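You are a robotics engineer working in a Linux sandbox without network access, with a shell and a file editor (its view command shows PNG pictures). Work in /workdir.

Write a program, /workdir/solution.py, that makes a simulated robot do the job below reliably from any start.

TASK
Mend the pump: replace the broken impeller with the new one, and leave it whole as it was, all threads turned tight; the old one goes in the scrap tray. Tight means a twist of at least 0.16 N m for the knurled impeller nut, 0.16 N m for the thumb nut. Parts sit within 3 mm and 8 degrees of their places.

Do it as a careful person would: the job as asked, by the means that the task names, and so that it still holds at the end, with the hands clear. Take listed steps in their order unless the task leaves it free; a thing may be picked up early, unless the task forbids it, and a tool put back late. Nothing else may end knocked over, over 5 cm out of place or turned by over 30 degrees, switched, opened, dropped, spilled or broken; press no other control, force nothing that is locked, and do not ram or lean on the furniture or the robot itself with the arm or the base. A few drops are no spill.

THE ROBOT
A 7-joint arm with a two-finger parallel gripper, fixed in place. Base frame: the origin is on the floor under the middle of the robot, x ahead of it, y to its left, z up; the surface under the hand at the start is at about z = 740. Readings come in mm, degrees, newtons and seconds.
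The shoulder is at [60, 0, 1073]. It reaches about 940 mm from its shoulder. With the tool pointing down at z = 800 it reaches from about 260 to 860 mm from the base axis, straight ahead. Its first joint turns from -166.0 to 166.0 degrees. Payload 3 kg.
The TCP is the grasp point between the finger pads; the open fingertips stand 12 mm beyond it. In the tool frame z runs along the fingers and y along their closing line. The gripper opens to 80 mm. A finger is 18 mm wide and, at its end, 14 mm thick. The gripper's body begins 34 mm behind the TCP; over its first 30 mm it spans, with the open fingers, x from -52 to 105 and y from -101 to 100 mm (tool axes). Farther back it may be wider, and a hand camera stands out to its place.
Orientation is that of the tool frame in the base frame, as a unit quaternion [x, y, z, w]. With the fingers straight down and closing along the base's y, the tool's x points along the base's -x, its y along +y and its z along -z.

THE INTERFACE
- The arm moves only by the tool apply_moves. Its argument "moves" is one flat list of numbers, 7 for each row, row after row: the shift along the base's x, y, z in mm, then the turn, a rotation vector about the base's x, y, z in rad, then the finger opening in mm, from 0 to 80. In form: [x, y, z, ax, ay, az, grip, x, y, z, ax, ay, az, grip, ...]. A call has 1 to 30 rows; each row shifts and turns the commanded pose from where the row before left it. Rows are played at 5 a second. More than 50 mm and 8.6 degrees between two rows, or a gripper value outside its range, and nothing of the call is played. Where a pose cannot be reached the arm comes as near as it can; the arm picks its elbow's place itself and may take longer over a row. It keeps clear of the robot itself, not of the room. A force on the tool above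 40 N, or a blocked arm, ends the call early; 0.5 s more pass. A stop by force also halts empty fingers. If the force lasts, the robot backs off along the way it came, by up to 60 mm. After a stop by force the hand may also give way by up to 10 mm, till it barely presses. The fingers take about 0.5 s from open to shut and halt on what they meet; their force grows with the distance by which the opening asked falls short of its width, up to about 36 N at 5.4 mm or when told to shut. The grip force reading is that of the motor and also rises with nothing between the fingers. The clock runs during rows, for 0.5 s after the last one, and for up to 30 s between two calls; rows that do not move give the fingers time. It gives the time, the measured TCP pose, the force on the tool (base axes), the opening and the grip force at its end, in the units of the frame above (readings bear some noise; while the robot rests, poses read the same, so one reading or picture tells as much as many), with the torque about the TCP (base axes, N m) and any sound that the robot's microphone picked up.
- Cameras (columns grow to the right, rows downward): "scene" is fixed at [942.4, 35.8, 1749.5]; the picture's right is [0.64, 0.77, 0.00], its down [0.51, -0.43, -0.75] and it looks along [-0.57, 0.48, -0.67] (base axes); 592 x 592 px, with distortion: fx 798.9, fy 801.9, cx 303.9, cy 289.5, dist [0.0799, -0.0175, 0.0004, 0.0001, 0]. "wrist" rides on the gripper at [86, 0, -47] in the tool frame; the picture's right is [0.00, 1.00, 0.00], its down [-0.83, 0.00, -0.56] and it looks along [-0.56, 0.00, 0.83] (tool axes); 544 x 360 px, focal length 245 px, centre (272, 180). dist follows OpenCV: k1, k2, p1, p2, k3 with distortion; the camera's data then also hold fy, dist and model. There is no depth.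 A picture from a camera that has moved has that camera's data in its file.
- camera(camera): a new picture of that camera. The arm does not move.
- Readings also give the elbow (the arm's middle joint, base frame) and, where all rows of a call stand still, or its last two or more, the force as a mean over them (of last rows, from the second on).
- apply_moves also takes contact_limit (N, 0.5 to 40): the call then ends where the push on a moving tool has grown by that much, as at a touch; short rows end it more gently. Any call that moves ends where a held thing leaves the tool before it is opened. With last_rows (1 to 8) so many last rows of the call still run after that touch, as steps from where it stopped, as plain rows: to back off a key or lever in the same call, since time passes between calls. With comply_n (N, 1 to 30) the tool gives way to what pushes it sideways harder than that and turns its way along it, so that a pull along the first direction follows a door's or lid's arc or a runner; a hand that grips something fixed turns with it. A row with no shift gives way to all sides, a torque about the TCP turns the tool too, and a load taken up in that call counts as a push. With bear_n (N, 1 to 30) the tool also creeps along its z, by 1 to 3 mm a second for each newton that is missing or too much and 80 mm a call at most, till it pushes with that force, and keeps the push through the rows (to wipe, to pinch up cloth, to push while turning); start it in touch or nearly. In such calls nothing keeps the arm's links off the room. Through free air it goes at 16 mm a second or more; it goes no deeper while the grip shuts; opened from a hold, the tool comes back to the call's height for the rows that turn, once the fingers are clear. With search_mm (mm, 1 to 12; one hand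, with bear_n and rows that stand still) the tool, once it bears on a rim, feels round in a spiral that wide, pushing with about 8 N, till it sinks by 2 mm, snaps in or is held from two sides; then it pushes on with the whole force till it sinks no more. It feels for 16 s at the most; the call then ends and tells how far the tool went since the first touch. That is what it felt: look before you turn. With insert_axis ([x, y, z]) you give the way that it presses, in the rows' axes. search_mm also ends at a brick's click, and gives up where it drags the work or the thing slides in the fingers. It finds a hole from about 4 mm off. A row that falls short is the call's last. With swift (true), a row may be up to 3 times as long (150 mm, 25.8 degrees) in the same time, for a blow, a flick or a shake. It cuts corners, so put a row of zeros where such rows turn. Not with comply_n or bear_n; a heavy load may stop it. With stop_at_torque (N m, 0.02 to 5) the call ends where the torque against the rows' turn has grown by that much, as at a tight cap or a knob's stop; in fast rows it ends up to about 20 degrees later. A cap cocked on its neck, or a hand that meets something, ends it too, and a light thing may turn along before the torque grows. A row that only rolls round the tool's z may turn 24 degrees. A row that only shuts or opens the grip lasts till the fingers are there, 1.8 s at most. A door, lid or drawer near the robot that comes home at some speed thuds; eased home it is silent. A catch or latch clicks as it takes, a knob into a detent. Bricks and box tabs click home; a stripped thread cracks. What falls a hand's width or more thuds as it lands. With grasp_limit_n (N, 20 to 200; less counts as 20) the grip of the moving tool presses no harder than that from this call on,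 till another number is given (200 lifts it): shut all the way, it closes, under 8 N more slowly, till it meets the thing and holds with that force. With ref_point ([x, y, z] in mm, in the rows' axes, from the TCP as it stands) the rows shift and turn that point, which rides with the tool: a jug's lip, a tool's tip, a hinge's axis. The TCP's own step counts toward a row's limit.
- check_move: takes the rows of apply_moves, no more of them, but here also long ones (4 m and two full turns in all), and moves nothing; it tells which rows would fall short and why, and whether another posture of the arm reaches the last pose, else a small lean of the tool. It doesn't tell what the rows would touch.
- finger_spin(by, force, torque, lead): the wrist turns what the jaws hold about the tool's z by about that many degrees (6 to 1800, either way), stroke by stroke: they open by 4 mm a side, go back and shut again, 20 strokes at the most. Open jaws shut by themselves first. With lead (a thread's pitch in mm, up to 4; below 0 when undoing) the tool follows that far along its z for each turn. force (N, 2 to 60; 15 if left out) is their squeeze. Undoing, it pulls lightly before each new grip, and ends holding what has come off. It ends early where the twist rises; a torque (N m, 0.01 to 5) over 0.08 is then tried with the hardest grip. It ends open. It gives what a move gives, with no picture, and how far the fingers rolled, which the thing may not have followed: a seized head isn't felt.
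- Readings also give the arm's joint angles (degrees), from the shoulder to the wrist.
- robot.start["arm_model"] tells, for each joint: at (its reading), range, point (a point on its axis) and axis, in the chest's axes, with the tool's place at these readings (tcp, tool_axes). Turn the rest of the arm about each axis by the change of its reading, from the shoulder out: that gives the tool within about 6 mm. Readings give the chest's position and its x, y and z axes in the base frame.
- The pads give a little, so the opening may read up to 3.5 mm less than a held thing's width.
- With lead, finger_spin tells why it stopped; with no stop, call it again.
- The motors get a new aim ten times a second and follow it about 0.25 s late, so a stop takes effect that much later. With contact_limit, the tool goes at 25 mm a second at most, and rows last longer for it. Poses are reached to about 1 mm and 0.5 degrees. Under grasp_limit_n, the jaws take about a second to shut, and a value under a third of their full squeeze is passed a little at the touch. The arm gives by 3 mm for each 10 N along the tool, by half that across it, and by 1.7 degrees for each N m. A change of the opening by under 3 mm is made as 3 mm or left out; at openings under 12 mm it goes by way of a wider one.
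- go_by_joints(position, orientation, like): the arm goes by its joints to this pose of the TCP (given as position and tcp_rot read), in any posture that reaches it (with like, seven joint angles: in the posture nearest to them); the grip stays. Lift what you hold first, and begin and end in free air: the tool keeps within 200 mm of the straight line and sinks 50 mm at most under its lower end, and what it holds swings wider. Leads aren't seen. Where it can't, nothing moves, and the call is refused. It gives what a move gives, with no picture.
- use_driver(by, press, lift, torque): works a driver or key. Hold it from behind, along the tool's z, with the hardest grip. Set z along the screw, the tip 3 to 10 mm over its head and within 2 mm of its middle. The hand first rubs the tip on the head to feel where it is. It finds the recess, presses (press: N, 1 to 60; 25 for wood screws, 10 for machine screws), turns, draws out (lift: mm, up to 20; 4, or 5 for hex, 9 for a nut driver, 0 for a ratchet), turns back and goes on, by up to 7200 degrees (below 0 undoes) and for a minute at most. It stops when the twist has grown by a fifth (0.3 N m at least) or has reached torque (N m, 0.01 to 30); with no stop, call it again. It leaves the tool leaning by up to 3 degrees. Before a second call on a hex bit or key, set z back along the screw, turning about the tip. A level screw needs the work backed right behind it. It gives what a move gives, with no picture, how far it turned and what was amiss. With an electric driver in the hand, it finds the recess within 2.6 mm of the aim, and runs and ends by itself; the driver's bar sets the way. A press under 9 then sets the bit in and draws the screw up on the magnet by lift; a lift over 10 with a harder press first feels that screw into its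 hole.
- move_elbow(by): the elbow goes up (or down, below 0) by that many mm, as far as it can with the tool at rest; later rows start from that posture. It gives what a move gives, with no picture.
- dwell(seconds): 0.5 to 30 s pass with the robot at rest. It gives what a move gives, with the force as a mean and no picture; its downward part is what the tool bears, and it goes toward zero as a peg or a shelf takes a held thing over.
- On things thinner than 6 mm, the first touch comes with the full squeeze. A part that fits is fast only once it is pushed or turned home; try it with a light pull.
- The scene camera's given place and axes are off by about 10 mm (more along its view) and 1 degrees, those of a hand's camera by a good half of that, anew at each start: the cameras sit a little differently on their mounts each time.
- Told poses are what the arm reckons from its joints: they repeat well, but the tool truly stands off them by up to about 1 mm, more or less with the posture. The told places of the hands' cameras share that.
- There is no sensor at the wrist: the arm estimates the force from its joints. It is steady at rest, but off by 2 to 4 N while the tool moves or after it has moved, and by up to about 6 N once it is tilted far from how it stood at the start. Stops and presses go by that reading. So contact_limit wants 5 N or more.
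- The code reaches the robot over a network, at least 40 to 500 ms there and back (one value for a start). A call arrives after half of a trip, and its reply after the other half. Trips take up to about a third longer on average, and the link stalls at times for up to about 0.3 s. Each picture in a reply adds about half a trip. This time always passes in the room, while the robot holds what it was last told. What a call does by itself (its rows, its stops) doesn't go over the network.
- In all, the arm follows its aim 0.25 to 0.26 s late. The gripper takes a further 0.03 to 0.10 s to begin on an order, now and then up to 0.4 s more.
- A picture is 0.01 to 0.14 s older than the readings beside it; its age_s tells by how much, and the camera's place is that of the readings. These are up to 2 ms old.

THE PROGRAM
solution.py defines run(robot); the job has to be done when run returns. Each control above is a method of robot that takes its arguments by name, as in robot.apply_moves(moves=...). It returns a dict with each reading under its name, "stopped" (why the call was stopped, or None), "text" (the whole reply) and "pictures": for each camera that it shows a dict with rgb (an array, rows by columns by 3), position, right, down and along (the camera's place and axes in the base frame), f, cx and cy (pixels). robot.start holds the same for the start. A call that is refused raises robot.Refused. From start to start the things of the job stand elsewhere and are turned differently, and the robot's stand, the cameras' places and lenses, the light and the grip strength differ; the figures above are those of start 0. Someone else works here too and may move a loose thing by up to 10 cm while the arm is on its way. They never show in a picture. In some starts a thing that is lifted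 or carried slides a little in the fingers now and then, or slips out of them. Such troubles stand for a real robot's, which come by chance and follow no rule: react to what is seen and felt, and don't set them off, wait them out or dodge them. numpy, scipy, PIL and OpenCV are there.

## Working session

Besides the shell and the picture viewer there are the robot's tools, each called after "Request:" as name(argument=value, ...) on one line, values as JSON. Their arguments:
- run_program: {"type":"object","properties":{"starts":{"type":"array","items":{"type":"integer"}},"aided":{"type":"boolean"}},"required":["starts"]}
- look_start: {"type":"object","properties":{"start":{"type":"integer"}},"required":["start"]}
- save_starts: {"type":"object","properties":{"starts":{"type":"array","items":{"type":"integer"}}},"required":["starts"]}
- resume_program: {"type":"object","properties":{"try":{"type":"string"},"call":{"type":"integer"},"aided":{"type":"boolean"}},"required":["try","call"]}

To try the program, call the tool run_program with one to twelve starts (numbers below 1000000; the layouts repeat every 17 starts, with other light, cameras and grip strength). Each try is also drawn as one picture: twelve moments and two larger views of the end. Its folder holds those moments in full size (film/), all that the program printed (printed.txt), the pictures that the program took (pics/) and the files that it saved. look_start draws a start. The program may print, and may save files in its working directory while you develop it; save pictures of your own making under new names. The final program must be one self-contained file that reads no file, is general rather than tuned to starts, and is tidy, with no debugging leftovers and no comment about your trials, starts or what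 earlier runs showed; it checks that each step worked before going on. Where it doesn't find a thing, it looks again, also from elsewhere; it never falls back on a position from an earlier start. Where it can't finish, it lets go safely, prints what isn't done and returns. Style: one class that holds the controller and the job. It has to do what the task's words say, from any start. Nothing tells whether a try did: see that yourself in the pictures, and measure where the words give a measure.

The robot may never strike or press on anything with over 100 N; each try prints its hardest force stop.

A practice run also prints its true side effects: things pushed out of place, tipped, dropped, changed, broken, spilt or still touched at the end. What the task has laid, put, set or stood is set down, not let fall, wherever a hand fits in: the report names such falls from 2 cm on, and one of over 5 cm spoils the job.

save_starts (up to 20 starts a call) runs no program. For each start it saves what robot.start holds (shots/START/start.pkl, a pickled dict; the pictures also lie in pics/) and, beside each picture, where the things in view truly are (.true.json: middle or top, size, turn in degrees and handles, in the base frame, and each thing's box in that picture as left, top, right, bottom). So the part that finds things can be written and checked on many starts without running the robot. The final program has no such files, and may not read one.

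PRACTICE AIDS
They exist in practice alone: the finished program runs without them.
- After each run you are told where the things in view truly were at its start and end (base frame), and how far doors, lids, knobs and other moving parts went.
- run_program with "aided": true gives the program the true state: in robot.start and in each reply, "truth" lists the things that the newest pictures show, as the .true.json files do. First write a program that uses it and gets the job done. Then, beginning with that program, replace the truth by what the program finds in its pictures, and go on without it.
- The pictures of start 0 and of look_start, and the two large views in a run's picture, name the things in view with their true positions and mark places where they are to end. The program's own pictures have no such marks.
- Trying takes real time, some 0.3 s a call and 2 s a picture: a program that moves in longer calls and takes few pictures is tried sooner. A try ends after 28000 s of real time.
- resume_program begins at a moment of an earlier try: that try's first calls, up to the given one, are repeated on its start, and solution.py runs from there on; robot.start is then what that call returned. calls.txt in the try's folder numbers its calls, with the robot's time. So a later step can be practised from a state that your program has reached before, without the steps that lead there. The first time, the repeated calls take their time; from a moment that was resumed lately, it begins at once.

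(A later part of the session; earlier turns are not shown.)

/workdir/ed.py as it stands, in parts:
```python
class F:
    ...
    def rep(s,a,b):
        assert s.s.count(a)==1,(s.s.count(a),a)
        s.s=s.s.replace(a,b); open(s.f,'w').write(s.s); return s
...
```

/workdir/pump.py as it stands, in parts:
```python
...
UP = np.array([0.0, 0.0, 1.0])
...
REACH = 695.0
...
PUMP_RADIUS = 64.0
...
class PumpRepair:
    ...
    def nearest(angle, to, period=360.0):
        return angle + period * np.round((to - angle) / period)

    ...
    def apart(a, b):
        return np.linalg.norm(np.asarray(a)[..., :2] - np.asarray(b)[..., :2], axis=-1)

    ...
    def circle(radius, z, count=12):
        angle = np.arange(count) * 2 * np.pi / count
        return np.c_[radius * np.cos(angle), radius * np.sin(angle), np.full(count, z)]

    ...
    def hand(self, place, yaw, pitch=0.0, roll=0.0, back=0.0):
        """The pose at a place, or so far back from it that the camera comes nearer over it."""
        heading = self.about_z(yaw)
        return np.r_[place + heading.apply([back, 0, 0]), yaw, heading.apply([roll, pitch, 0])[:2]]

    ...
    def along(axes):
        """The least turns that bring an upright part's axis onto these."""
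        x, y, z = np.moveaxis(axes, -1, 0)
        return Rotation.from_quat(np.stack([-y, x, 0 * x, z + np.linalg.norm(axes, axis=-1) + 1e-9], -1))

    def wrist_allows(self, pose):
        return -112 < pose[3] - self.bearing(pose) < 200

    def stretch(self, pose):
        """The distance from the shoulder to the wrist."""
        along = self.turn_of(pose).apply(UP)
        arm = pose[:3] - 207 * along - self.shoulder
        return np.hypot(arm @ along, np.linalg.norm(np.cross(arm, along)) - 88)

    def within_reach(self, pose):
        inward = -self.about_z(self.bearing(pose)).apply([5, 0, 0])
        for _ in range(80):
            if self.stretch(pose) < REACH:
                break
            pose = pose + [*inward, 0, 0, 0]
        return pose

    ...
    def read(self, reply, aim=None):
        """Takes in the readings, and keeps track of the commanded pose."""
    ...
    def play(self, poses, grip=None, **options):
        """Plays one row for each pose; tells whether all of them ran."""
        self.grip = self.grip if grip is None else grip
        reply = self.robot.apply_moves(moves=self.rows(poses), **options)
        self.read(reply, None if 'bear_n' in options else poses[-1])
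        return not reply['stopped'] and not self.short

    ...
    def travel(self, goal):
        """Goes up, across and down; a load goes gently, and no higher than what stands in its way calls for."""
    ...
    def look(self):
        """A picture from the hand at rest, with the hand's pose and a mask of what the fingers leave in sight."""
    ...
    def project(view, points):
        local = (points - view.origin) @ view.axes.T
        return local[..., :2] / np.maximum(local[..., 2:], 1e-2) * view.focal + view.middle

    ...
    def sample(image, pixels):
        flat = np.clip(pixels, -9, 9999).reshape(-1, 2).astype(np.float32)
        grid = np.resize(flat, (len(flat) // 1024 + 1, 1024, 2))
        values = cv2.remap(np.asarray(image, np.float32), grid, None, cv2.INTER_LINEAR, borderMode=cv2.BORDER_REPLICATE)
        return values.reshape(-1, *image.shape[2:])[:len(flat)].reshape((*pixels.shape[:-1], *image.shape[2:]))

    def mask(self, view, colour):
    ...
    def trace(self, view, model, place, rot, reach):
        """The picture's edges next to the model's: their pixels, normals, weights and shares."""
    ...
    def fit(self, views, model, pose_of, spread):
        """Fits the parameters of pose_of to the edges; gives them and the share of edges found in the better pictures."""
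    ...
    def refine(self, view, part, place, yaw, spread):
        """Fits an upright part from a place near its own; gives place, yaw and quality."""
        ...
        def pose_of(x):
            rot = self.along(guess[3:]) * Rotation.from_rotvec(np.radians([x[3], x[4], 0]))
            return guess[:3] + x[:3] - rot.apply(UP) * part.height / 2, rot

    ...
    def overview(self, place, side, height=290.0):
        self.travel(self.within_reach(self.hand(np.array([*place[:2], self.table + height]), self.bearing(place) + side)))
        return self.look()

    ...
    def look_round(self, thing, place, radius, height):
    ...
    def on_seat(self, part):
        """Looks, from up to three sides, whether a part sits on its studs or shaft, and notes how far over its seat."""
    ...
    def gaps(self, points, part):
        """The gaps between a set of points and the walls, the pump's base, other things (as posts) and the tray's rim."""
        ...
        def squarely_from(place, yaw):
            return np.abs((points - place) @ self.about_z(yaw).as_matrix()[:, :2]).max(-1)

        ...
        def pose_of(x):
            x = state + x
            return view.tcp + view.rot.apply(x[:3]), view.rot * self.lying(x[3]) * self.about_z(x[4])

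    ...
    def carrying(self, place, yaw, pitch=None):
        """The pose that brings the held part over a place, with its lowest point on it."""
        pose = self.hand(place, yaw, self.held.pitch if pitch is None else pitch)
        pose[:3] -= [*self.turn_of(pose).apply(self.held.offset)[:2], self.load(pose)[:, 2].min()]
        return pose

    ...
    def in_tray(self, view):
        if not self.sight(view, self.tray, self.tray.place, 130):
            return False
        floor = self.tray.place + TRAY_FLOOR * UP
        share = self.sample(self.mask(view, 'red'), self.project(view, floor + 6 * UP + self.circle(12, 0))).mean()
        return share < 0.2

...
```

```bash
cd /workdir && sed -n 1020,1354p pump.py
```

```text
        if self.pose[2] < pose[2] + 9:
            opening = self.grip
            self.jaws(0)
            if self.width > 10:
                self.blocked.pop()
                self.hold(part, pitch, roll, rough=True)
                return
            self.jaws(opening)
        self.move(over, 15)
        raise RuntimeError(f'the fingers did not get hold of the {part.name}')

    def pick(self, part):
        if not (part.seen and self.pick_level(part)):
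            self.locate(part)
            if not self.pick_level(part):
                self.pick_roughly(part)

    def landing(self, place):
        """The pose in which the held part is best set down on a place: as upright as the hand allows."""
        part = self.held
        pitches = [pitch for pitch in part.pitch + np.arange(-200, 201, 4) if PITCHES[0] <= pitch <= PITCHES[-1]]
        weight = 0 if part is self.old and part.axis[2] < 0 else 1
        choices = [(weight * abs(pitch - part.pitch) + 0.1 * abs(pitch) + 0.01 * abs(turn), self.carrying(place, self.aim[3] + turn, pitch))
                   for turn in range(-300, 301, 20) for pitch in pitches]
        return self.best_hand(part, choices)[1]

    def set_down(self, place):
        """Lowers the held part till it is felt to stand, lets go, and brings the camera over it."""
        part = self.held
        pose = self.landing(place)
        self.travel(self.raised(pose, LOW))
        state = np.r_[part.offset, part.pitch]
        self.check_grip()
        if np.any(state != np.r_[part.offset, part.pitch]):
            pose = self.landing(place)
            self.travel(self.raised(pose, LOW))
        doubt = 20 if part.rough else 9
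        for _ in range(4):
            before = self.pose[2]
            if self.lower(pose[2] - doubt, 6, 2.5) or self.pose[2] < pose[2] + 3 or self.pose[2] > before - 1:
                break
        if self.pose[2] > pose[2] + doubt:
            self.move(self.raised(pose, LOW))
            raise RuntimeError(f'something lies where the {part.name} was to go')
        part.place, part.axis, part.yaw = place, UP, self.pose[3] + part.twist
        self.jaws(min(80, max(part.opening, self.width + 12)))
        self.move(self.raised(self.aim, 75), 25)
        self.move(self.viewpoint(part, self.hand(place + part.hold * UP, pose[3])))

    def park(self):
        part = self.held
        if part.spot is None or part.rough:
            self.choose_spot(part, 38 + (abs(part.pitch) > 25) * 50)
        try:
            self.set_down(part.spot)
        except RuntimeError:
            if self.held:
                self.free[self.apart(self.cells, part.spot) < part.radius] = False
                part.spot = None
            raise
        if part.rough or not self.sight(self.look(), part, part.place, 25):
            self.locate(part)

    def scrap(self):
        """Sets the broken impeller down in the tray, and checks that it lies there."""
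        old, tray = self.old, self.tray
        for _ in range(4):
            expected = tray.place
            self.travel(self.within_reach(self.hand(tray.place + 160 * UP, self.bearing(tray.place) + 90, back=5)))
            if not self.sight(self.look(), tray, expected, 130):
                self.locate(tray)
            if self.apart(tray.place, expected) < 40:
                break
        nearer = np.clip(self.apart(tray.place, self.shoulder) - 765, 0, 10)
        self.set_down(tray.place - self.about_z(self.bearing(tray.place)).apply([nearer, 0, -TRAY_FLOOR]))
        if not self.in_tray(self.look()) and not any(self.in_tray(self.overview(tray.place, side, 170)) for side in (0, 90)):
            raise RuntimeError('the broken impeller is not seen in the tray')

    def in_tray(self, view):
        if not self.sight(view, self.tray, self.tray.place, 130):
            return False
        floor = self.tray.place + TRAY_FLOOR * UP
        share = self.sample(self.mask(view, 'red'), self.project(view, floor + 6 * UP + self.circle(12, 0))).mean()
        return share < 0.2

    # ---- Threads

    def stroke_pose(self, part, end, rise):
        return self.hand(part.seat + (part.hold + rise) * UP, self.bearing(part.seat) + STROKE[end])

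    def swing_back(self, part, pose):
        """Opens the fingers and turns the hand back for the next stroke."""
        level = self.hand(self.aim[:3], self.aim[3])
        self.play([self.aim, level] + self.path(level, pose, turn=23.9), part.opening)
        self.raise_elbow()

    def unscrew(self, part):
        """Undoes a nut stroke by stroke, till it follows a light pull."""
        rise, advance = part.rise, part.lead * (STROKE[1] - STROKE[0]) / 360
        self.reach_down(part, self.stroke_pose(part, 0, rise))
        for _ in range(22):
            rise = min(rise + advance, 7.0)
            end = self.stroke_pose(part, 1, rise)
            pull = [self.raised(end, 4.5)] if rise > 3.5 else []
            whole = self.play([self.aim] + self.path(self.aim, end, turn=23.9) + pull, 0)
            if abs(self.width - part.width) > 4:
                raise RuntimeError(f'the {part.name} is not between the fingers')
            if whole and pull and self.pose[2] > end[2] + 2.4 and self.force[2] > -6:
                part.place = self.pose[:3] - part.hold * UP
                self.hold(part)
                self.check_grip()
                self.move(self.raised(self.aim, 12), 4)
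                return
            if whole and pull:
                self.play([end])
            self.swing_back(part, self.stroke_pose(part, 0, rise))
        part.untouched = False
        raise RuntimeError(f'the {part.name} does not come off')

    def tighten(self, part, rise):
        """One stroke down to a height over the seat. On a tight nut the pads slip, at a torque well over the one asked."""
        self.swing_back(part, self.stroke_pose(part, 1, rise))
        whole = self.play([self.aim] + self.path(self.aim, self.stroke_pose(part, 0, rise), turn=23.9), 0)
        if abs(self.width - part.width) > 4:
            raise RuntimeError(f'the {part.name} is not between the fingers')
        return whole

    def run_down(self, part):
        """Turns a nut as often as its height calls for, and twice more, since its thread may catch late."""
        rise, advance = max(part.rise, 0), part.lead * (STROKE[1] - STROKE[0]) / 360
        for _ in range(30):
            if rise > -2 * part.lead and self.tighten(part, max(rise - advance / 2, 0)):
                rise -= advance

    def torque_down(self, part):
        """Goes on till the nut is felt to take the torque, and gives it one more stroke."""
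        for _ in range(8):
            self.swing_back(part, self.stroke_pose(part, 1, 0))
            reply = self.robot.finger_spin(by=120, force=60, torque=TIGHT)
            self.read(reply)
            if self.tighten(part, 0) and 'torque' in (reply['stopped'] or ''):
                self.jaws(part.opening)
                return
        raise RuntimeError(f'the {part.name} does not get tight')

    # ---- Push fits

    def pull_impeller(self):
        """Works the broken impeller up its shaft, twisting it to and fro, with a new grip after each pull."""
        part = self.old
        pose = self.hand(self.knurled.seat + (part.level - self.knurled.level + part.hold) * UP, self.seat_hand(part))
        self.grip = part.opening
        self.travel(self.raised(pose, 45))
        for _ in range(12):
            self.move(self.raised(pose, self.aim[2] - pose[2]))
            for _ in range(3):
                before = self.pose[2]
                if self.lower(pose[2] - 3, 6, 2) or self.pose[2] < pose[2] + 1 or self.pose[2] > before - 1:
                    break
            start = self.raised(pose, self.pose[2] + 0.6 - pose[2])
            self.move(start)
            self.jaws(0)
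            self.play([start + [0, 0, 5 + 0.4 * k, 4 * (-1) ** k, 0, 0] for k in range(29)] + [self.raised(start, 17)])
            for _ in range(2):
                if self.force[2] > -9 and abs(self.width - part.width) < 3:
                    self.glide(self.raised(self.aim, 8), 3)
            if self.force[2] > -9 and abs(self.width - part.width) < 3:
                part.place = self.pose[:3] - (part.hold + 3) * UP
                self.hold(part)
                self.check_grip()
                return
            self.play([self.raised(self.aim, min(0, self.force[2]) / 2.5)])
            self.jaws(part.opening)
            self.move(self.raised(pose, self.pose[2] + 2 - pose[2]))
        raise RuntimeError('the broken impeller does not come off')

    def press_home(self):
        """Pushes the new impeller down, with the fingertips on its hub at either side of the shaft."""
        part = self.new
        pose = self.hand(part.seat + (part.height + 12) * UP, self.aim[3])
        over = self.raised(pose, max(part.rise + 8, part.tip - part.level - part.height + 4))
        self.move(over)
        self.jaws(14)
        self.settle(over)
        self.lower(pose[2], 6, 2)
        self.play([self.aim] * 15, bear_n=28)
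        self.move(over, 10)
        self.grip = part.opening

    def slip_on(self, part):
        """Brings the held part over its studs or shaft and lowers it on by feel."""
        def over_seat():
            if not part.period:
                return self.carrying(part.seat, self.bearing(part.seat) + STROKE[1])
            return self.carrying(part.seat, self.nearest(self.pump_yaw - part.twist, self.seat_hand(part), part.period))

        if part.rough or abs(part.pitch) > 5:
            return False
        hover = part.tip - part.level + 4
        self.travel(self.raised(over_seat(), hover + 8))
        for x, y, turn in ((0, 0, 0), (0, 0, 0), (1, 0, 0), (-1, 0, 0), (0, 1, 1), (0, -1, -1), (2, 0, 2), (-2, 0, -2)):
            self.check_grip()
            if abs(part.pitch) > 5 or part.slide > 7:
                return False
            turn *= 4 if part is self.new else 0.5
            pose = over_seat() + [*self.about_z(self.aim[3]).apply([0.9 * x, 0.9 * y, 0]), turn, 0, 0]
            self.settle(self.raised(pose, hover))
            if self.sink(part, pose):
                part.rise = self.pose[2] - pose[2]
                part.place = part.seat + part.rise * UP
                self.jaws(part.opening)
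                return True
            self.move(self.raised(pose, hover), 4)
        return False

    def sink(self, part, pose):
        """Lowers a part whose holes are over the tips; tells whether they went in."""
        tips = pose[2] + part.tip - part.level
        self.lower(tips - 9 if part.period else pose[2] + 3, 5.5, 1.2)
        if self.pose[2] > tips - 3:
            return False
        if part is self.new:
            for _ in range(2):
                self.lower(pose[2] + 13, 9, 2)
            return self.pose[2] < pose[2] + 23.5
        for _ in range(5 if part.period else 0):
            if self.lower(pose[2] - 6, 8, 2.5) or self.pose[2] < pose[2] + 1.5:
                break
        return not part.period or self.pose[2] < pose[2] + 12

    # ---- The job

    def take_off(self, part):
        if not self.held:
            if part.untouched and part.spot is not None:
                self.check_spot(part)
            self.grip = part.opening
            if not self.on_seat(part):
                self.locate(part)
                aside = self.apart(part.place, self.pump) > PUMP_RADIUS + part.radius + 10 and part.place[2] < self.table + 3
                if aside and part is not self.old:
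                    return
                if not self.pick_level(part):
                    self.pick_roughly(part)
            elif part.lead:
                self.unscrew(part)
            elif part is self.old:
                self.pull_impeller()
            else:
                self.reach_down(part, self.hand(part.place + part.hold * UP, self.seat_hand(part)))
                self.grasp(part)
                self.move(self.raised(self.aim, part.tip - part.level + 4), 6)
        if part is self.old:
            self.scrap()
        else:
            self.park()

    def put_on(self, part):
        seated = not self.held and self.on_seat(part) and part.rise < (9 if part.lead else 23.5 if part is self.new else 2.5)
        if not seated:
            if not self.held:
                self.pick(part)
            if not self.slip_on(part):
                part.spot = None
                self.park()
                raise RuntimeError(f'the {part.name} needs a new grip')
        if part.lead:
            if seated:
                self.reach_down(part, self.stroke_pose(part, 1, max(part.rise, 0)))
            self.run_down(part)
            self.torque_down(part)
        elif part is self.new:
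            self.press_home()
        if not self.on_seat(part) or part.rise > 2.5:
            raise RuntimeError(f'the {part.name} is not seen on its seat')
        part.spot = None

    def retighten(self, part):
        """Goes over a thumb nut again, as it eases while its neighbours draw the cage down."""
        self.grip = part.opening
        self.travel(self.stroke_pose(part, 1, 30))
        self.reach_down(part, self.stroke_pose(part, 1, 0))
        self.torque_down(part)

    def attempt(self, step):
        """Runs a step till its own checks pass; gives what stood in the way if they never do."""
        trouble = None
        for _ in range(10):
            try:
                if trouble:
                    self.get_clear()
                step()
                return None
            except LookupError as error:
                return error
            except (RuntimeError, self.robot.Refused) as error:
                trouble = error
        return trouble

    def get_clear(self):
        if not self.held:
            self.read(self.robot.dwell(seconds=1.0))
            self.jaws(max(self.grip, self.width + 10, 34) if self.width < 60 else 80)
            self.move(self.cruising(self.aim), 25)

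    def withdraw(self):
        """Sets down what is still held, and takes the hand up and away from the work."""
        if self.held:
            self.park()
        self.get_clear()
        self.move(self.within_reach(self.raised(self.aim, max(0, self.table + 280 - self.aim[2]))))

    def steps(self):
        layers = [*self.nuts, self.cage, self.plate, self.knurled]
        return [('survey the bench', self.survey),
                *((f'take off the {part.name}', partial(self.take_off, part)) for part in [*layers, self.old]),
                *((f'fit the {part.name}', partial(self.put_on, part)) for part in [self.new, *reversed(layers)]),
                *((f'retighten the {part.name}', partial(self.retighten, part)) for part in reversed(self.nuts))]

    def work(self):
        steps = self.steps()
        while steps:
            trouble = self.attempt(steps[0][1])
            if trouble:
                print(f'Stopped: {trouble}. Not done: ' + '; '.join(title for title, _ in steps) + '.')
                break
            steps.pop(0)
        if self.attempt(self.withdraw):
            print('Not done: taking the hand clear.')
        elif not steps:
            print('The pump is mended, and the broken impeller lies in the scrap tray.')


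def run(robot):
    PumpRepair(robot).work()
```

```bash
cd /workdir && cat mk.sh && cat dev.py && ls && ls runs 2>/dev/null | tail -5
```

```text
#!/bin/bash
# usage: mk.sh ['extra python'] [run:step ...]
cd /workdir; cat pump.py dev.py > solution.py; echo "$1" >> solution.py; shift
python3 -m pyflakes solution.py 2>/dev/null | grep -v redefinition
python3 - "$@" <<'P'
import sys,base64,zlib,re
if sys.argv[1:]:
    enc=lambda f: repr(base64.b64encode(zlib.compress(open(f,'rb').read())).decode())
    with open('solution.py','a') as o:
        o.write('START = '+enc('shots/0/start.pkl')+'\n')
        for a in sys.argv[1:]:
            run,k=a.split(':'); o.write('STATES.append('+enc(f'runs/{run}/state{int(k):02d}.pkl')+')\n')
            import pickle; sys.path.insert(0,'.'); print(run,'call',pickle.load(open(f'runs/{run}/state{int(k):02d}.pkl','rb'))['calls'])
P
python3 -c "import solution"


# ======================= development harness =======================
import pickle, traceback, time, json
STOP_AFTER = None
NAMES = ('apply_moves', 'camera', 'finger_spin', 'go_by_joints', 'move_elbow', 'dwell', 'check_move')
class Dev(PumpRepair):
    def __init__(self, robot):
        self.f = open('log.txt', 'w'); self.depth = 0; self.n = 0; self.truth = []; self.calls = 0
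        self.raw = robot
        super().__init__(Record(start=robot.start, Refused=robot.Refused, **{n: partial(self.call, n) for n in NAMES}))
    def log(self, *a):
        print('  ' * self.depth + ' '.join(self.fmt(x) for x in a), file=self.f, flush=True)
    def fmt(self, x):
        if isinstance(x, Record): return getattr(x, 'name', 'view%s' % getattr(x, 'n', ''))
        if isinstance(x, np.ndarray): return str(np.round(x.astype(float), 1).tolist()) if x.size < 12 else 'arr'
        if isinstance(x, (float, np.floating)): return '%.2f' % x
        if isinstance(x, (tuple, list)): return '(' + ' '.join(self.fmt(y) for y in x[:8]) + ')'
        return 'fn' if callable(x) else str(x)
    def call(self, name, **kw):
        self.calls += 1
        r = getattr(self.raw, name)(**kw)
        if name == 'check_move':
            self.log('#%d check' % self.calls, [k for k in r if k not in ('text', 'pictures', 'stopped', 'truth')], r['text'][:150].replace('\n', ' | '))
        elif name == 'camera':
            self.truth = r.get('truth') or []; self.pic = r['pictures'][kw['camera']]
        else:
            m = np.array(kw.pop('moves', [0] * 7)).reshape(-1, 7)
            extra = ' | '.join(l for l in r['text'].split('chest axes')[1].split('\n')[1:] if 'stops so far' not in l)[:200] if '\n' in r['text'].split('chest axes')[1] else ''
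            self.log('#%d' % self.calls, r['time_s'], name if name != 'apply_moves' else '%dr %s a%.0f g%.0f' % (len(m), np.round(m[:, :3].sum(0), 1).tolist(), np.degrees(m[:, 5].sum()), m[-1, 6]),
                     kw if name != 'go_by_joints' and kw else '', '->', r['position'], 'F', r['force'], 'Tz', r['ft_torque'][2], 'w', r['gripper_width'], 'gf', r['grasp_force'], 'j3', r['joint angles'][2], extra)
            if 'heard' in extra and 'thud' not in extra: print(r['time_s'], extra[:60])
        return r
    def look(self):
        v = super().look(); self.n += 1; v.n = self.n; v.truth = self.truth
        pic = dict(self.pic); pic['rgb'] = cv2.imencode('.png', np.asarray(pic['rgb'], np.uint8)[..., ::-1], [cv2.IMWRITE_PNG_COMPRESSION, 3])[1]
        h = self.held
        pickle.dump(dict(pic=pic, truth=self.truth, width=self.width, mount=self.mount, lens=vars(self.lens), tint=self.tint, table=self.table, pump=self.pump, pump_yaw=self.pump_yaw, pose=self.pose,
                         held=h and dict(name=h.name, state=np.r_[h.offset, h.pitch, h.twist], first=h.first_look)), open('L%03d.pkl' % self.n, 'wb'))
        self.log('#%d LOOK' % self.calls, self.n, self.pose); return v
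    def true(self, part, place):
        key = {'impeller nut': 'knurled', 'scrap tray': 'scrap tray'}.get(part.name, part.name.rstrip(' 123'))
        ts = [t for t in self.truth if key in t['name'] and 'centre' in t]
        if not ts or place is None: return 'truth -'
        t = min(ts, key=lambda t: np.linalg.norm(np.array(t['centre']) - place))
        c = np.array(t['centre']) - [0, 0, part.height / 2]
        return 'truth %s yaw %s tilt %s err %s' % (c.tolist(), t['yaw'], t.get('tilt'), np.round(place - c, 1).tolist())
    def search(self, view, part, around, radius, allowed=None):
        t = time.time(); r = super().search(view, part, around, radius, allowed)
        if self.wall is not None: self.log('search', part, view, 'R', radius, r, self.true(part, r[0]), 't', time.time() - t)
        return r
    def scan(self, views, part, around, radius):
        t = time.time(); r = super().scan(views, part, around, radius)
        self.truth = sum((v.truth for v in views), [])
        key = {'impeller nut': 'knurled'}.get(part.name, part.name.rstrip(' 123'))
        mid = part.place + part.axis * part.height / 2
        ts = sorted((t for t in self.truth if key in t['name'] and 'centre' in t), key=lambda t: np.linalg.norm(t['centre'] - mid))
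        msg = 'SCAN %s L%d %s r%.0f z%.0f tilt%.0f | true %s' % (part.name, self.n - 3, r, self.apart(mid, self.pump), mid[2] - self.table, np.degrees(np.arccos(part.axis[2])),
              ts and 'err %s tilt %s' % (np.round(mid - ts[0]['centre'], 1).tolist(), ts[0].get('tilt')))
        self.log(msg, part.place, part.axis, 't', time.time() - t); print('%.0f' % self.reply['time_s'], msg)
        return r
    def best_hand(self, part, choices):
        t = time.time(); r = super().best_hand(part, choices)
        self.log('best', part, r, 'gaps', np.sort(self.clearance(r[1], part))[:4], 'stretch', self.stretch(r[1]), 't', time.time() - t); return r
    def fit(self, *a):
        r = super().fit(*a); self.lastfit = r; return r
    def on_seat(self, part):
        s = part.seat.copy(); r = super().on_seat(part); self.log('seat', part, r, self.lastfit, 'd', part.place - s, self.true(part, part.place)); return r
    def check_grip(self):
        p = self.held; self.fits = []; super().check_grip()
        if p.rough: return
        place = self.pose[:3] + self.turn_of(self.pose).apply(p.offset)
        self.log('grip', p, 'state', np.r_[p.offset, p.pitch, p.twist], 'slide', p.slide, 'first', p.first_look, 'fits', self.fits[:1], max(self.fits, key=lambda f: f[1]) if len(self.fits) > 1 else '', self.true(p, place))
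        if p.slide: print('%.0f slid' % self.reply['time_s'], p.name, self.fmt(np.r_[p.offset, p.pitch]))
    def in_hand(self, view, state):
        r = super().in_hand(view, state); self.fits.append(r); return r
    def calibrate(self, views, radius):
        super().calibrate(views, radius); self.log('calib', self.mount, self.pump, self.pump_yaw, self.true(self.cage, self.pump + 70 * UP))
    def attempt(self, step):
        def wrapped():
            try: step()
            except Exception as e:
                self.log('TROUBLE', repr(e)); print('%.0f' % self.reply['time_s'], 'TROUBLE', str(e)[:90])
                if type(e) is not LookupError and not isinstance(e, (RuntimeError, self.robot.Refused)): traceback.print_exc(file=self.f); traceback.print_exc()
                elif self.truth:
                    self.call('camera', camera='scene'); self.log('scene truth', json.dumps([(t['name'], t.get('centre'), t.get('tilt')) for t in self.truth]))
                raise
        r = super().attempt(wrapped)
        self.k = getattr(self, 'k', 0) + 1
        skip = ('robot', 'raw', 'f', 'pic', 'reply', 'cells')
        pickle.dump({k: v for k, v in vars(self).items() if k not in skip}, open('state%02d.pkl' % self.k, 'wb'))
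        self.log('STEP', self.k, 'call', self.calls, 'time', self.reply['time_s'], r, [(p, p.spot) for p in self.things if p.spot is not None] if self.k == 1 else '')
        return r
    def steps(self):
        return super().steps()[getattr(self, 'skip', 0):STOP_AFTER]
def _trace(name):
    base = getattr(Dev, name)
    def f(self, *a, **k):
        self.log('>' + name, *a); self.depth += 1
        try: return base(self, *a, **k)
        finally: self.depth -= 1
    setattr(Dev, name, f)
for _n in 'take_off put_on pick pick_level pick_roughly look_round park scrap locate unscrew run_down retighten torque_down pull_impeller press_home slip_on sink reach_down set_down check_spot settle'.split():
    if hasattr(Dev, _n): _trace(_n)
STATES = []
START = None
def resumed(robot):
    import base64, zlib
    load = lambda s: pickle.loads(zlib.decompress(base64.b64decode(s)))
    st = min(map(load, STATES), key=lambda s: np.linalg.norm(s['pose'][:3] - robot.start['position']))
    d = Dev(Record(start=load(START), Refused=robot.Refused, **{n: getattr(robot, n) for n in NAMES}))
    held = st.pop('held'); d.held = None
    for a, b in zip(d.things, st.pop('things')):
        for k, v in vars(b).items():
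            if k in ('place', 'yaw', 'spot', 'seat', 'rise', 'untouched', 'axis', 'seen'): setattr(a, k, v)
    for k in ('nuts', 'cage', 'plate', 'knurled', 'old', 'new', 'tray', 'lastfit', 'fits'): st.pop(k, None)
    vars(d).update({k: v for k, v in st.items() if k not in ('drops', 'dropped')}); d.skip = getattr(d, 'k', 0); d.depth = 0
    d.read(d.robot.dwell(seconds=0.5))
    return d
def main(d): d.work()
def run(robot):
    d = resumed(robot) if STATES else Dev(robot)
    main(d); print('t', d.reply['time_s'], 'pics', d.n, 'calls', d.calls)
base_dev.py
cases.py
dev.py
drop.py
e1.py
e2.py
e3.py
e4.py
e5.py
e6.py
ed.py
grid.py
lv.py
mk.sh
pics
pump.py
pump_v1.py
pump_v2.py
pump_v2b.py
pump_v3.py
rep.sh
runs
sh.sh
shots
solution.py
start0
t1.py
t2.py
t3.py
t4.py
t5.py
t6.py
t7.py
t8.py
t9.py
tab.py
tq.py
v
vis.py
x1.py
zoom.py
042_start36
042_start38
042_start39
042_start42
042_start46
```

```bash
cd /workdir && for d in runs/042_*; do echo == $d; grep -A14 '>press_home' $d/log.txt | grep -E "bear_n|stop" | cut -c1-260; done
```

```text
== runs/042_start23
    #319 559.90 13r [0.0, 0.0, -25.4] a0 g14 {'contact_limit': 6} -> (49.50 614.70 844.00) F (0.00 1.20 -0.40) Tz 0.12 w 14.40 gf 0.10 j3 31.10 stopped in row 6: the force on the tool changed by as much as was asked; the commanded pose now lies on the row's li
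    #320 563.50 15r [0.0, 0.0, 0.0] a0 g14 {'bear_n': 28} -> (49.40 615.80 826.30) F (1.00 -8.80 27.70) Tz 0.19 w 14.40 gf 0.00 j3 29.70 
== runs/042_start27
    #310 604.70 14r [0.0, 0.0, -26.6] a0 g14 {'contact_limit': 6} -> (200.60 614.80 844.70) F (-0.20 0.00 -0.10) Tz 0.23 w 14.40 gf 0.10 j3 27.50 stopped in row 6: the force on the tool changed by as much as was asked; the commanded pose now lies on the row's 
    #311 608.40 15r [0.0, 0.0, 0.0] a0 g14 {'bear_n': 28} -> (200.50 615.30 826.30) F (0.00 -7.80 28.20) Tz 0.21 w 14.40 gf 0.10 j3 26.30 
== runs/042_start28
    #321 590.70 13r [0.0, 0.0, -24.7] a0 g14 {'contact_limit': 6} -> (100.00 665.60 843.10) F (0.70 1.20 1.70) Tz 0.05 w 13.40 gf 0.20 j3 22.30 stopped in row 7: the force on the tool changed by as much as was asked; the commanded pose now lies on the row's li
    #322 594.40 15r [0.0, 0.0, 0.0] a0 g14 {'bear_n': 28} -> (100.00 666.00 826.00) F (0.80 -9.00 27.80) Tz 0.11 w 13.70 gf 0.60 j3 21.50 
== runs/042_start31
    #325 628.90 13r [0.0, 0.0, -25.9] a0 g14 {'contact_limit': 6} -> (199.10 714.60 844.00) F (-1.00 1.00 -0.30) Tz -0.11 w 14.40 gf 0.10 j3 16.80 stopped in row 7: the force on the tool changed by as much as was asked; the commanded pose now lies on the row's
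    #326 631.10 15r [0.0, 0.0, 0.0] a0 g14 {'bear_n': 28} -> (198.90 715.80 826.20) F (-3.10 0.50 -1.20) Tz 0.07 w 14.40 gf 0.00 j3 16.40 stopped in row 8: the force on the tool passed its limit at 40 N (the readings are from after the stop); the commanded pos
== runs/042_start32
    #353 719.60 13r [0.0, 0.0, -24.9] a0 g14 {'contact_limit': 6} -> (151.20 663.90 841.90) F (-0.60 0.10 0.30) Tz 0.04 w 14.50 gf 0.30 j3 16.30 stopped in row 6: the force on the tool changed by as much as was asked; the commanded pose now lies on the row's l
    #354 721.50 15r [0.0, 0.0, 0.0] a0 g14 {'bear_n': 28} -> (150.60 664.70 825.30) F (-0.90 0.60 0.40) Tz 0.04 w 14.50 gf 0.20 j3 15.90 stopped in row 6: the force on the tool passed its limit at 40 N (the readings are from after the stop); the commanded pose
== runs/042_start33
    #342 589.30 14r [0.0, 0.0, -26.6] a0 g14 {'contact_limit': 6} -> (149.40 613.90 844.30) F (0.20 0.20 2.40) Tz -0.05 w 14.20 gf 0.60 j3 21.10 stopped in row 6: the force on the tool changed by as much as was asked; the commanded pose now lies on the row's l
    #343 592.20 15r [0.0, 0.0, 0.0] a0 g14 {'bear_n': 28} -> (150.10 614.90 825.60) F (0.70 0.70 1.90) Tz -0.02 w 14.20 gf 0.00 j3 20.30 stopped in row 12: the force on the tool passed its limit at 40 N (the readings are from after the stop); the commanded pos
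== runs/042_start34
    #322 621.60 13r [0.0, 0.0, -25.6] a0 g14 {'contact_limit': 6} -> (199.70 665.00 844.30) F (-0.60 0.10 0.10) Tz 0.21 w 14.30 gf 0.00 j3 25.00 stopped in row 6: the force on the tool changed by as much as was asked; the commanded pose now lies on the row's l
    #323 625.40 15r [0.0, 0.0, 0.0] a0 g14 {'bear_n': 28} -> (199.80 665.00 826.30) F (-3.20 -11.50 28.20) Tz 0.06 w 14.50 gf 0.80 j3 24.20 
== runs/042_start36
    #320 579.50 13r [0.0, 0.0, -24.5] a0 g14 {'contact_limit': 6} -> (49.80 715.30 842.70) F (-0.30 -0.30 0.20) Tz 0.05 w 14.50 gf 0.00 j3 26.40 stopped in row 7: the force on the tool changed by as much as was asked; the commanded pose now lies on the row's l
    #321 583.20 15r [0.0, 0.0, 0.0] a0 g14 {'bear_n': 28} -> (49.90 715.80 826.60) F (0.50 -10.90 27.10) Tz 0.09 w 14.50 gf 0.10 j3 25.70 
== runs/042_start38
    #312 630.20 13r [0.0, 0.0, -24.9] a0 g14 {'contact_limit': 6} -> (149.60 665.60 842.90) F (-0.90 -1.40 0.10) Tz -0.09 w 14.30 gf 0.00 j3 26.80 stopped in row 6: the force on the tool changed by as much as was asked; the commanded pose now lies on the row's
    #313 632.20 15r [0.0, 0.0, 0.0] a0 g14 {'bear_n': 28} -> (149.40 665.20 826.30) F (-0.50 0.20 1.40) Tz -0.01 w 14.30 gf 0.00 j3 25.90 stopped in row 7: the force on the tool passed its limit at 40 N (the readings are from after the stop); the commanded pos
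== runs/042_start39
    #305 612.00 13r [0.0, 0.0, -24.2] a0 g14 {'contact_limit': 6} -> (100.40 614.40 842.20) F (1.90 0.60 -2.20) Tz 0.03 w 14.40 gf 0.00 j3 27.10 stopped in row 7: the force on the tool changed by as much as was asked; the commanded pose now lies on the row's l
    #306 615.70 15r [0.0, 0.0, 0.0] a0 g14 {'bear_n': 28} -> (100.60 615.10 826.10) F (1.00 -11.50 28.20) Tz 0.05 w 14.40 gf 0.20 j3 26.10 
    #307 616.80 3r [-0.3, -0.3, 24.1] a-0 g14  -> (100.70 614.70 826.20) F (0.70 -1.00 0.60) Tz 0.07 w 14.40 gf 0.10 j3 26.10 stopped in row 2: the force on the tool passed its limit at 40 N (the readings are from after the stop); the commanded pose is now the
    #321 634.70 15r [0.0, 0.0, 0.0] a0 g14 {'bear_n': 28} -> (100.10 614.70 826.00) F (0.10 -13.50 28.10) Tz -0.04 w 14.40 gf 0.10 j3 26.30 
== runs/042_start42
    #330 614.00 13r [0.0, 0.0, -25.0] a0 g14 {'contact_limit': 6} -> (49.90 615.10 843.00) F (1.80 0.80 0.80) Tz 0.00 w 14.60 gf 0.10 j3 30.30 stopped in row 6: the force on the tool changed by as much as was asked; the commanded pose now lies on the row's lin
    #331 616.40 15r [0.0, 0.0, 0.0] a0 g14 {'bear_n': 28} -> (50.30 615.10 826.20) F (0.30 0.30 1.50) Tz 0.07 w 14.60 gf 0.10 j3 29.10 stopped in row 9: the force on the tool passed its limit at 40 N (the readings are from after the stop); the commanded pose i
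== runs/042_start46
    #306 588.30 13r [0.0, 0.0, -24.8] a0 g14 {'contact_limit': 6} -> (150.40 564.90 843.20) F (-0.90 1.20 0.70) Tz -0.12 w 14.40 gf 0.10 j3 31.10 stopped in row 6: the force on the tool changed by as much as was asked; the commanded pose now lies on the row's 
    #307 592.00 15r [0.0, 0.0, 0.0] a0 g14 {'bear_n': 28} -> (150.50 565.90 826.30) F (-1.60 -7.00 28.30) Tz 0.00 w 14.50 gf 0.20 j3 29.60 
```

```bash
cd /workdir && awk 'length>120{print NR": "length}' pump.py | wc -l; awk 'length>120{print NR": "$0}' pump.py; cat ed.py; python3 - <<'P'
import ast,re
src=open('pump.py').read()
t=ast.parse(src)
names=[n.name for n in ast.walk(t) if isinstance(n,ast.FunctionDef)]+[x.id for n in t.body if isinstance(n,ast.Assign) for x in n.targets]
print([n for n in names if len(re.findall(r'\b'+n+r'\b',src))<2])
P
```

```text
32
35: BASE_CORNERS = np.array([[x * a, y * b, 6.0] for x in (-1, 1) for y in (-1, 1) for a, b in ((70, 55), (55, 70), (70, 70))])
38: HAND_SECTION = [(-60, -200), (-52, -120), (-52, -80), (-52, -60), *((x, -34 if abs(x) < 16 else -43) for x in range(-52, 87, 12)),
184:         self.pose = np.r_[place, self.nearest(yaw, self.bearing(place) - reply['joint angles'][6]), np.degrees(lean[:2])]
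286:             self.read(self.robot.go_by_joints(position=(place + self.chest).tolist(), orientation=rot.as_quat().tolist(),
310:         return np.array(picture['position'], float), np.array([picture['right'], picture['down'], picture['along']], float)
318:                       middle=np.array([picture['cx'], picture['cy']]), hue=(hue + 180) % 360 - 180, saturation=saturation,
339:                 corners = np.array([[x, side * (self.width / 2 + y), z] for z, *ys in piece for y in ys for x in (-10, 10)])
404:         normal = along[..., ::-1] * [-1, 1] * np.sign(above)[..., None] / (np.linalg.norm(along, axis=-1)[..., None] + 1e-9)
441:         """Fits the parameters of pose_of to the edges; gives them and the share of edges found in the better pictures."""
451:             found, normal, weight, share = map(np.array, zip(*(self.trace(view, model, *pose_of(x), reach) for view in views)))
484:         shown = self.sample(self.mask(view, part.colour) * view.sight, self.project(view, places[:, None] + self.circle(*part.face)))
494:                     best = max(best, self.refine(view, part, places[index], yaws[turn], [3, 3, 0.1]), key=lambda fit: fit[2])
503:         rings = np.vstack([self.circle(radius, top), self.circle(0.75 * radius, top / 2), self.circle(1.1 * part.radius + 4, top / 2)])
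521:         """Looks in several pictures for a part that may lie anyhow, by a random search that narrows in; notes its pose."""
604:         self.travel(self.within_reach(self.hand(np.array([*place[:2], self.table + height]), self.bearing(place) + side)))
632:             return np.r_[np.ravel([self.project(view, tops[k]) - pixel for view, k, pixel in sightings]), x[:3] / 20, x[3:6] / 4]
678:         """Measures the pump, maps the table, finds the new impeller and the tray, and plans where the parts will lie."""
717:         way, reach, bearing = self.apart(self.cells, self.pump), self.apart(self.cells, self.shoulder), self.bearing(self.cells)
719:             (6, wanted - room), (3, 170 + part.radius / 2 - way), (2, 150 - self.wall), (2, 160 - part.radius - self.brink),
768:         """Looks for a thing from four sides: at its last place, at the pump and all round it, and then from higher up."""
773:                 if all(self.apart(place, other) > 60 for other in places[:k]) and self.look_round(thing, place, 200, height):
808:             shown = self.sample(self.mask(view, part.colour), self.project(view, place + self.circle(*part.face))).mean()
820:         """The gaps between a set of points and the walls, the pump's base, other things (as posts) and the tray's rim."""
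841:             gaps.append(np.maximum(np.abs(squarely_from(self.tray.place, self.tray.yaw) - 60) - 3, height - self.tray.height))
858:                     + 3 * max(0, self.stretch(pose) - REACH) + 30 * sum(np.abs(pose - other).max() < 14 for other in self.blocked))
861:         for choice in sorted((choice for choice in choices if self.wrist_allows(choice[1])), key=lambda choice: choice[0]):
874:             choices = [(0.01 * abs(turn), self.hand(part.place + part.hold * UP, fitting + turn)) for turn in range(-720, 721, step)]
1042:         choices = [(weight * abs(pitch - part.pitch) + 0.1 * abs(pitch) + 0.01 * abs(turn), self.carrying(place, self.aim[3] + turn, pitch))
1095:         if not self.in_tray(self.look()) and not any(self.in_tray(self.overview(tray.place, side, 170)) for side in (0, 90)):
1140:         """One stroke down to a height over the seat. On a tight nut the pads slip, at a torque well over the one asked."""
1259:                 aside = self.apart(part.place, self.pump) > PUMP_RADIUS + part.radius + 10 and part.place[2] < self.table + 3
1278:         seated = not self.held and self.on_seat(part) and part.rise < (9 if part.lead else 23.5 if part is self.new else 2.5)
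class F:
    def __init__(s,f='pump.py'): s.f=f; s.s=open(f).read()
    def rep(s,a,b):
        assert s.s.count(a)==1,(s.s.count(a),a)
        s.s=s.s.replace(a,b); open(s.f,'w').write(s.s); return s
    def cut(s,a,b,new):
        i=s.s.index(a); j=s.s.index(b,i+1); s.s=s.s[:i]+new+s.s[j:]; open(s.f,'w').write(s.s); return s
['run', '__init__']
```

```bash
cd /workdir && cat > e7.py <<'P'
from ed import F
f=F('pump.py')
f.rep("""BASE_CORNERS = np.array([[x * a, y * b, 6.0] for x in (-1, 1) for y in (-1, 1) for a, b in ((70, 55), (55, 70), (70, 70))])
""","""BASE_CORNERS = np.array([[x * a, y * b, 6.0] for x in (-1, 1) for y in (-1, 1)
                         for a, b in ((70, 55), (55, 70), (70, 70))])
""")
f.rep("""HAND_SECTION = [(-60, -200), (-52, -120), (-52, -80), (-52, -60), *((x, -34 if abs(x) < 16 else -43) for x in range(-52, 87, 12)),
""","""HAND_SECTION = [(-60, -200), (-52, -120), (-52, -80), (-52, -60),
                *((x, -34 if abs(x) < 16 else -43) for x in range(-52, 87, 12)),
""")
f.rep("""        self.pose = np.r_[place, self.nearest(yaw, self.bearing(place) - reply['joint angles'][6]), np.degrees(lean[:2])]
""","""        yaw = self.nearest(yaw, self.bearing(place) - reply['joint angles'][6])
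        self.pose = np.r_[place, yaw, np.degrees(lean[:2])]
""")
f.rep("""            self.read(self.robot.go_by_joints(position=(place + self.chest).tolist(), orientation=rot.as_quat().tolist(),
                                              like=[float(angle) for angle in angles]))
""","""            self.read(self.robot.go_by_joints(position=(place + self.chest).tolist(),
                                              orientation=rot.as_quat().tolist(),
                                              like=[float(angle) for angle in angles]))
""")
f.rep("""        return np.array(picture['position'], float), np.array([picture['right'], picture['down'], picture['along']], float)
""","""        axes = np.array([picture['right'], picture['down'], picture['along']], float)
        return np.array(picture['position'], float), axes
""")
f.rep("""                      middle=np.array([picture['cx'], picture['cy']]), hue=(hue + 180) % 360 - 180, saturation=saturation,
                      value=value, chroma=soft[..., 1:2] - soft[..., ::2],
""","""                      middle=np.array([picture['cx'], picture['cy']]), hue=(hue + 180) % 360 - 180,
                      saturation=saturation, value=value, chroma=soft[..., 1:2] - soft[..., ::2],
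""")
f.rep("""                corners = np.array([[x, side * (self.width / 2 + y), z] for z, *ys in piece for y in ys for x in (-10, 10)])
""","""                corners = np.array([[x, side * (self.width / 2 + y), z]
                                    for z, *ys in piece for y in ys for x in (-10, 10)])
""")
f.rep("""        normal = along[..., ::-1] * [-1, 1] * np.sign(above)[..., None] / (np.linalg.norm(along, axis=-1)[..., None] + 1e-9)
""","""        length = np.linalg.norm(along, axis=-1)[..., None] + 1e-9
        normal = along[..., ::-1] * [-1, 1] * np.sign(above)[..., None] / length
""")
f.rep('''"""Fits the parameters of pose_of to the edges; gives them and the share of edges found in the better pictures."""''',
      '''"""Fits the parameters of pose_of to the edges; gives them and the share of the edges that were found."""''')
f.rep("""            found, normal, weight, share = map(np.array, zip(*(self.trace(view, model, *pose_of(x), reach) for view in views)))
""","""            traces = [self.trace(view, model, *pose_of(x), reach) for view in views]
            found, normal, weight, share = map(np.array, zip(*traces))
""")
f.rep("""        shown = self.sample(self.mask(view, part.colour) * view.sight, self.project(view, places[:, None] + self.circle(*part.face)))
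        share = shown.mean(1)
""","""        faces = self.project(view, places[:, None] + self.circle(*part.face))
        share = self.sample(self.mask(view, part.colour) * view.sight, faces).mean(1)
""")
f.rep("""                    best = max(best, self.refine(view, part, places[index], yaws[turn], [3, 3, 0.1]), key=lambda fit: fit[2])
""","""                    found = self.refine(view, part, places[index], yaws[turn], [3, 3, 0.1])
                    best = max(best, found, key=lambda fit: fit[2])
""")
f.rep("""        rings = np.vstack([self.circle(radius, top), self.circle(0.75 * radius, top / 2), self.circle(1.1 * part.radius + 4, top / 2)])
""","""        rings = np.vstack([self.circle(radius, top), self.circle(0.75 * radius, top / 2),
                           self.circle(1.1 * part.radius + 4, top / 2)])
""")
f.rep('''"""Looks in several pictures for a part that may lie anyhow, by a random search that narrows in; notes its pose."""''',
      '''"""Finds the pose of a part that may lie anyhow, by a random search over several pictures that narrows in."""''')
f.rep("""        self.travel(self.within_reach(self.hand(np.array([*place[:2], self.table + height]), self.bearing(place) + side)))
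""","""        over = np.array([*place[:2], self.table + height])
        self.travel(self.within_reach(self.hand(over, self.bearing(place) + side)))
""")
f.rep("""            return np.r_[np.ravel([self.project(view, tops[k]) - pixel for view, k, pixel in sightings]), x[:3] / 20, x[3:6] / 4]
""","""            misses = [self.project(view, tops[k]) - pixel for view, k, pixel in sightings]
            return np.r_[np.ravel(misses), x[:3] / 20, x[3:6] / 4]
""")
f.rep('''"""Measures the pump, maps the table, finds the new impeller and the tray, and plans where the parts will lie."""''',
      '''"""Measures the pump, maps the table, finds the new impeller and the tray, and plans where parts will lie."""''')
f.rep("""        way, reach, bearing = self.apart(self.cells, self.pump), self.apart(self.cells, self.shoulder), self.bearing(self.cells)
""","""        way, reach = self.apart(self.cells, self.pump), self.apart(self.cells, self.shoulder)
        bearing = self.bearing(self.cells)
""")
f.rep("""            (6, wanted - room), (3, 170 + part.radius / 2 - way), (2, 150 - self.wall), (2, 160 - part.radius - self.brink),
            (8, bearing - 108), (2, reach - 690), (2, 440 - reach)))
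""","""            (6, wanted - room), (3, 170 + part.radius / 2 - way), (2, 150 - self.wall),
            (2, 160 - part.radius - self.brink), (8, bearing - 108), (2, reach - 690), (2, 440 - reach)))
""")
f.rep('''"""Looks for a thing from four sides: at its last place, at the pump and all round it, and then from higher up."""''',
      '''"""Looks for a thing from four sides: at its last place, at the pump, all round it, and from higher up."""''')
f.rep("""                if all(self.apart(place, other) > 60 for other in places[:k]) and self.look_round(thing, place, 200, height):
""","""                fresh = all(self.apart(place, other) > 60 for other in places[:k])
                if fresh and self.look_round(thing, place, 200, height):
""")
f.rep("""            shown = self.sample(self.mask(view, part.colour), self.project(view, place + self.circle(*part.face))).mean()
""","""            face = self.project(view, place + self.circle(*part.face))
            shown = self.sample(self.mask(view, part.colour), face).mean()
""")
f.rep('''"""The gaps between a set of points and the walls, the pump's base, other things (as posts) and the tray's rim."""''',
      '''"""The gaps from a set of points to the walls, the pump's base, other things (as posts) and the tray's rim."""''')
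f.rep("""            gaps.append(np.maximum(np.abs(squarely_from(self.tray.place, self.tray.yaw) - 60) - 3, height - self.tray.height))
""","""            beside = np.abs(squarely_from(self.tray.place, self.tray.yaw) - 60) - 3
            gaps.append(np.maximum(beside, height - self.tray.height))
""")
f.rep("""                    + 3 * max(0, self.stretch(pose) - REACH) + 30 * sum(np.abs(pose - other).max() < 14 for other in self.blocked))
""","""                    + 3 * max(0, self.stretch(pose) - REACH)
                    + 30 * sum(np.abs(pose - other).max() < 14 for other in self.blocked))
""")
f.rep("""        for choice in sorted((choice for choice in choices if self.wrist_allows(choice[1])), key=lambda choice: choice[0]):
""","""        allowed = [choice for choice in choices if self.wrist_allows(choice[1])]
        for choice in sorted(allowed, key=lambda choice: choice[0]):
""")
f.rep("""            choices = [(0.01 * abs(turn), self.hand(part.place + part.hold * UP, fitting + turn)) for turn in range(-720, 721, step)]
""","""            choices = [(0.01 * abs(turn), self.hand(part.place + part.hold * UP, fitting + turn))
                       for turn in range(-720, 721, step)]
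""")
f.rep("""        choices = [(weight * abs(pitch - part.pitch) + 0.1 * abs(pitch) + 0.01 * abs(turn), self.carrying(place, self.aim[3] + turn, pitch))
""","""        choices = [(weight * abs(pitch - part.pitch) + 0.1 * abs(pitch) + 0.01 * abs(turn),
                    self.carrying(place, self.aim[3] + turn, pitch))
""")
f.rep("""        if not self.in_tray(self.look()) and not any(self.in_tray(self.overview(tray.place, side, 170)) for side in (0, 90)):
""","""        further_views = (self.overview(tray.place, side, 170) for side in (0, 90))
        if not self.in_tray(self.look()) and not any(map(self.in_tray, further_views)):
""")
f.rep('''"""One stroke down to a height over the seat. On a tight nut the pads slip, at a torque well over the one asked."""''',
      '''"""One stroke down to a height over the seat. On a tight nut the pads slip, well over the torque asked."""''')
f.rep("""                aside = self.apart(part.place, self.pump) > PUMP_RADIUS + part.radius + 10 and part.place[2] < self.table + 3
                if aside and part is not self.old:
""","""                aside = self.apart(part.place, self.pump) > PUMP_RADIUS + part.radius + 10
                if aside and part.place[2] < self.table + 3 and part is not self.old:
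""")
f.rep("""        seated = not self.held and self.on_seat(part) and part.rise < (9 if part.lead else 23.5 if part is self.new else 2.5)
""","""        highest = 9 if part.lead else 23.5 if part is self.new else 2.5
        seated = not self.held and self.on_seat(part) and part.rise < highest
""")
f.rep("""        self.play([self.aim] * 15, bear_n=28)
""","""        for force, rows in ((12, 10), (20, 10), (28, 15), (5, 8)):
            self.play([self.aim] * rows, bear_n=force)
""")
f.rep('''"""Pushes the new impeller down, with the fingertips on its hub at either side of the shaft."""''',
      '''"""Pushes the new impeller down, ever more firmly, with the fingertips on its hub either side of the shaft."""''')
P
python3 e7.py && awk 'length>120{print NR": "$0}' pump.py; ./mk.sh 'STOP_AFTER=9'; cat rep.sh
```

```text
#!/bin/bash
for d in runs/$1_start*; do echo "== $d"; grep -v '^\.\.\.' $d/printed.txt | grep -v "slipped out\|slid" | sed 's/true err/e/; s/TROUBLE/!!/; s/Not done.*//' | cut -c1-110 | head -${2:-45}; done
```

```bash
cd /workdir && grep -n "bear_n=force" -B8 -A4 pump.py && tail -3 solution.py && python3 -c "import pump; print('ok')" && awk 'length>120' pump.py | wc -l
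```

```text
1219-        part = self.new
1220-        pose = self.hand(part.seat + (part.height + 12) * UP, self.aim[3])
1221-        over = self.raised(pose, max(part.rise + 8, part.tip - part.level - part.height + 4))
1222-        self.move(over)
1223-        self.jaws(14)
1224-        self.settle(over)
1225-        self.lower(pose[2], 6, 2)
1226-        for force, rows in ((12, 10), (20, 10), (28, 15), (5, 8)):
1227:            self.play([self.aim] * rows, bear_n=force)
1228-        self.move(over, 10)
1229-        self.grip = part.opening
1230-
1231-    def slip_on(self, part):
    d = resumed(robot) if STATES else Dev(robot)
    main(d); print('t', d.reply['time_s'], 'pics', d.n, 'calls', d.calls)
STOP_AFTER=9
ok
0
```

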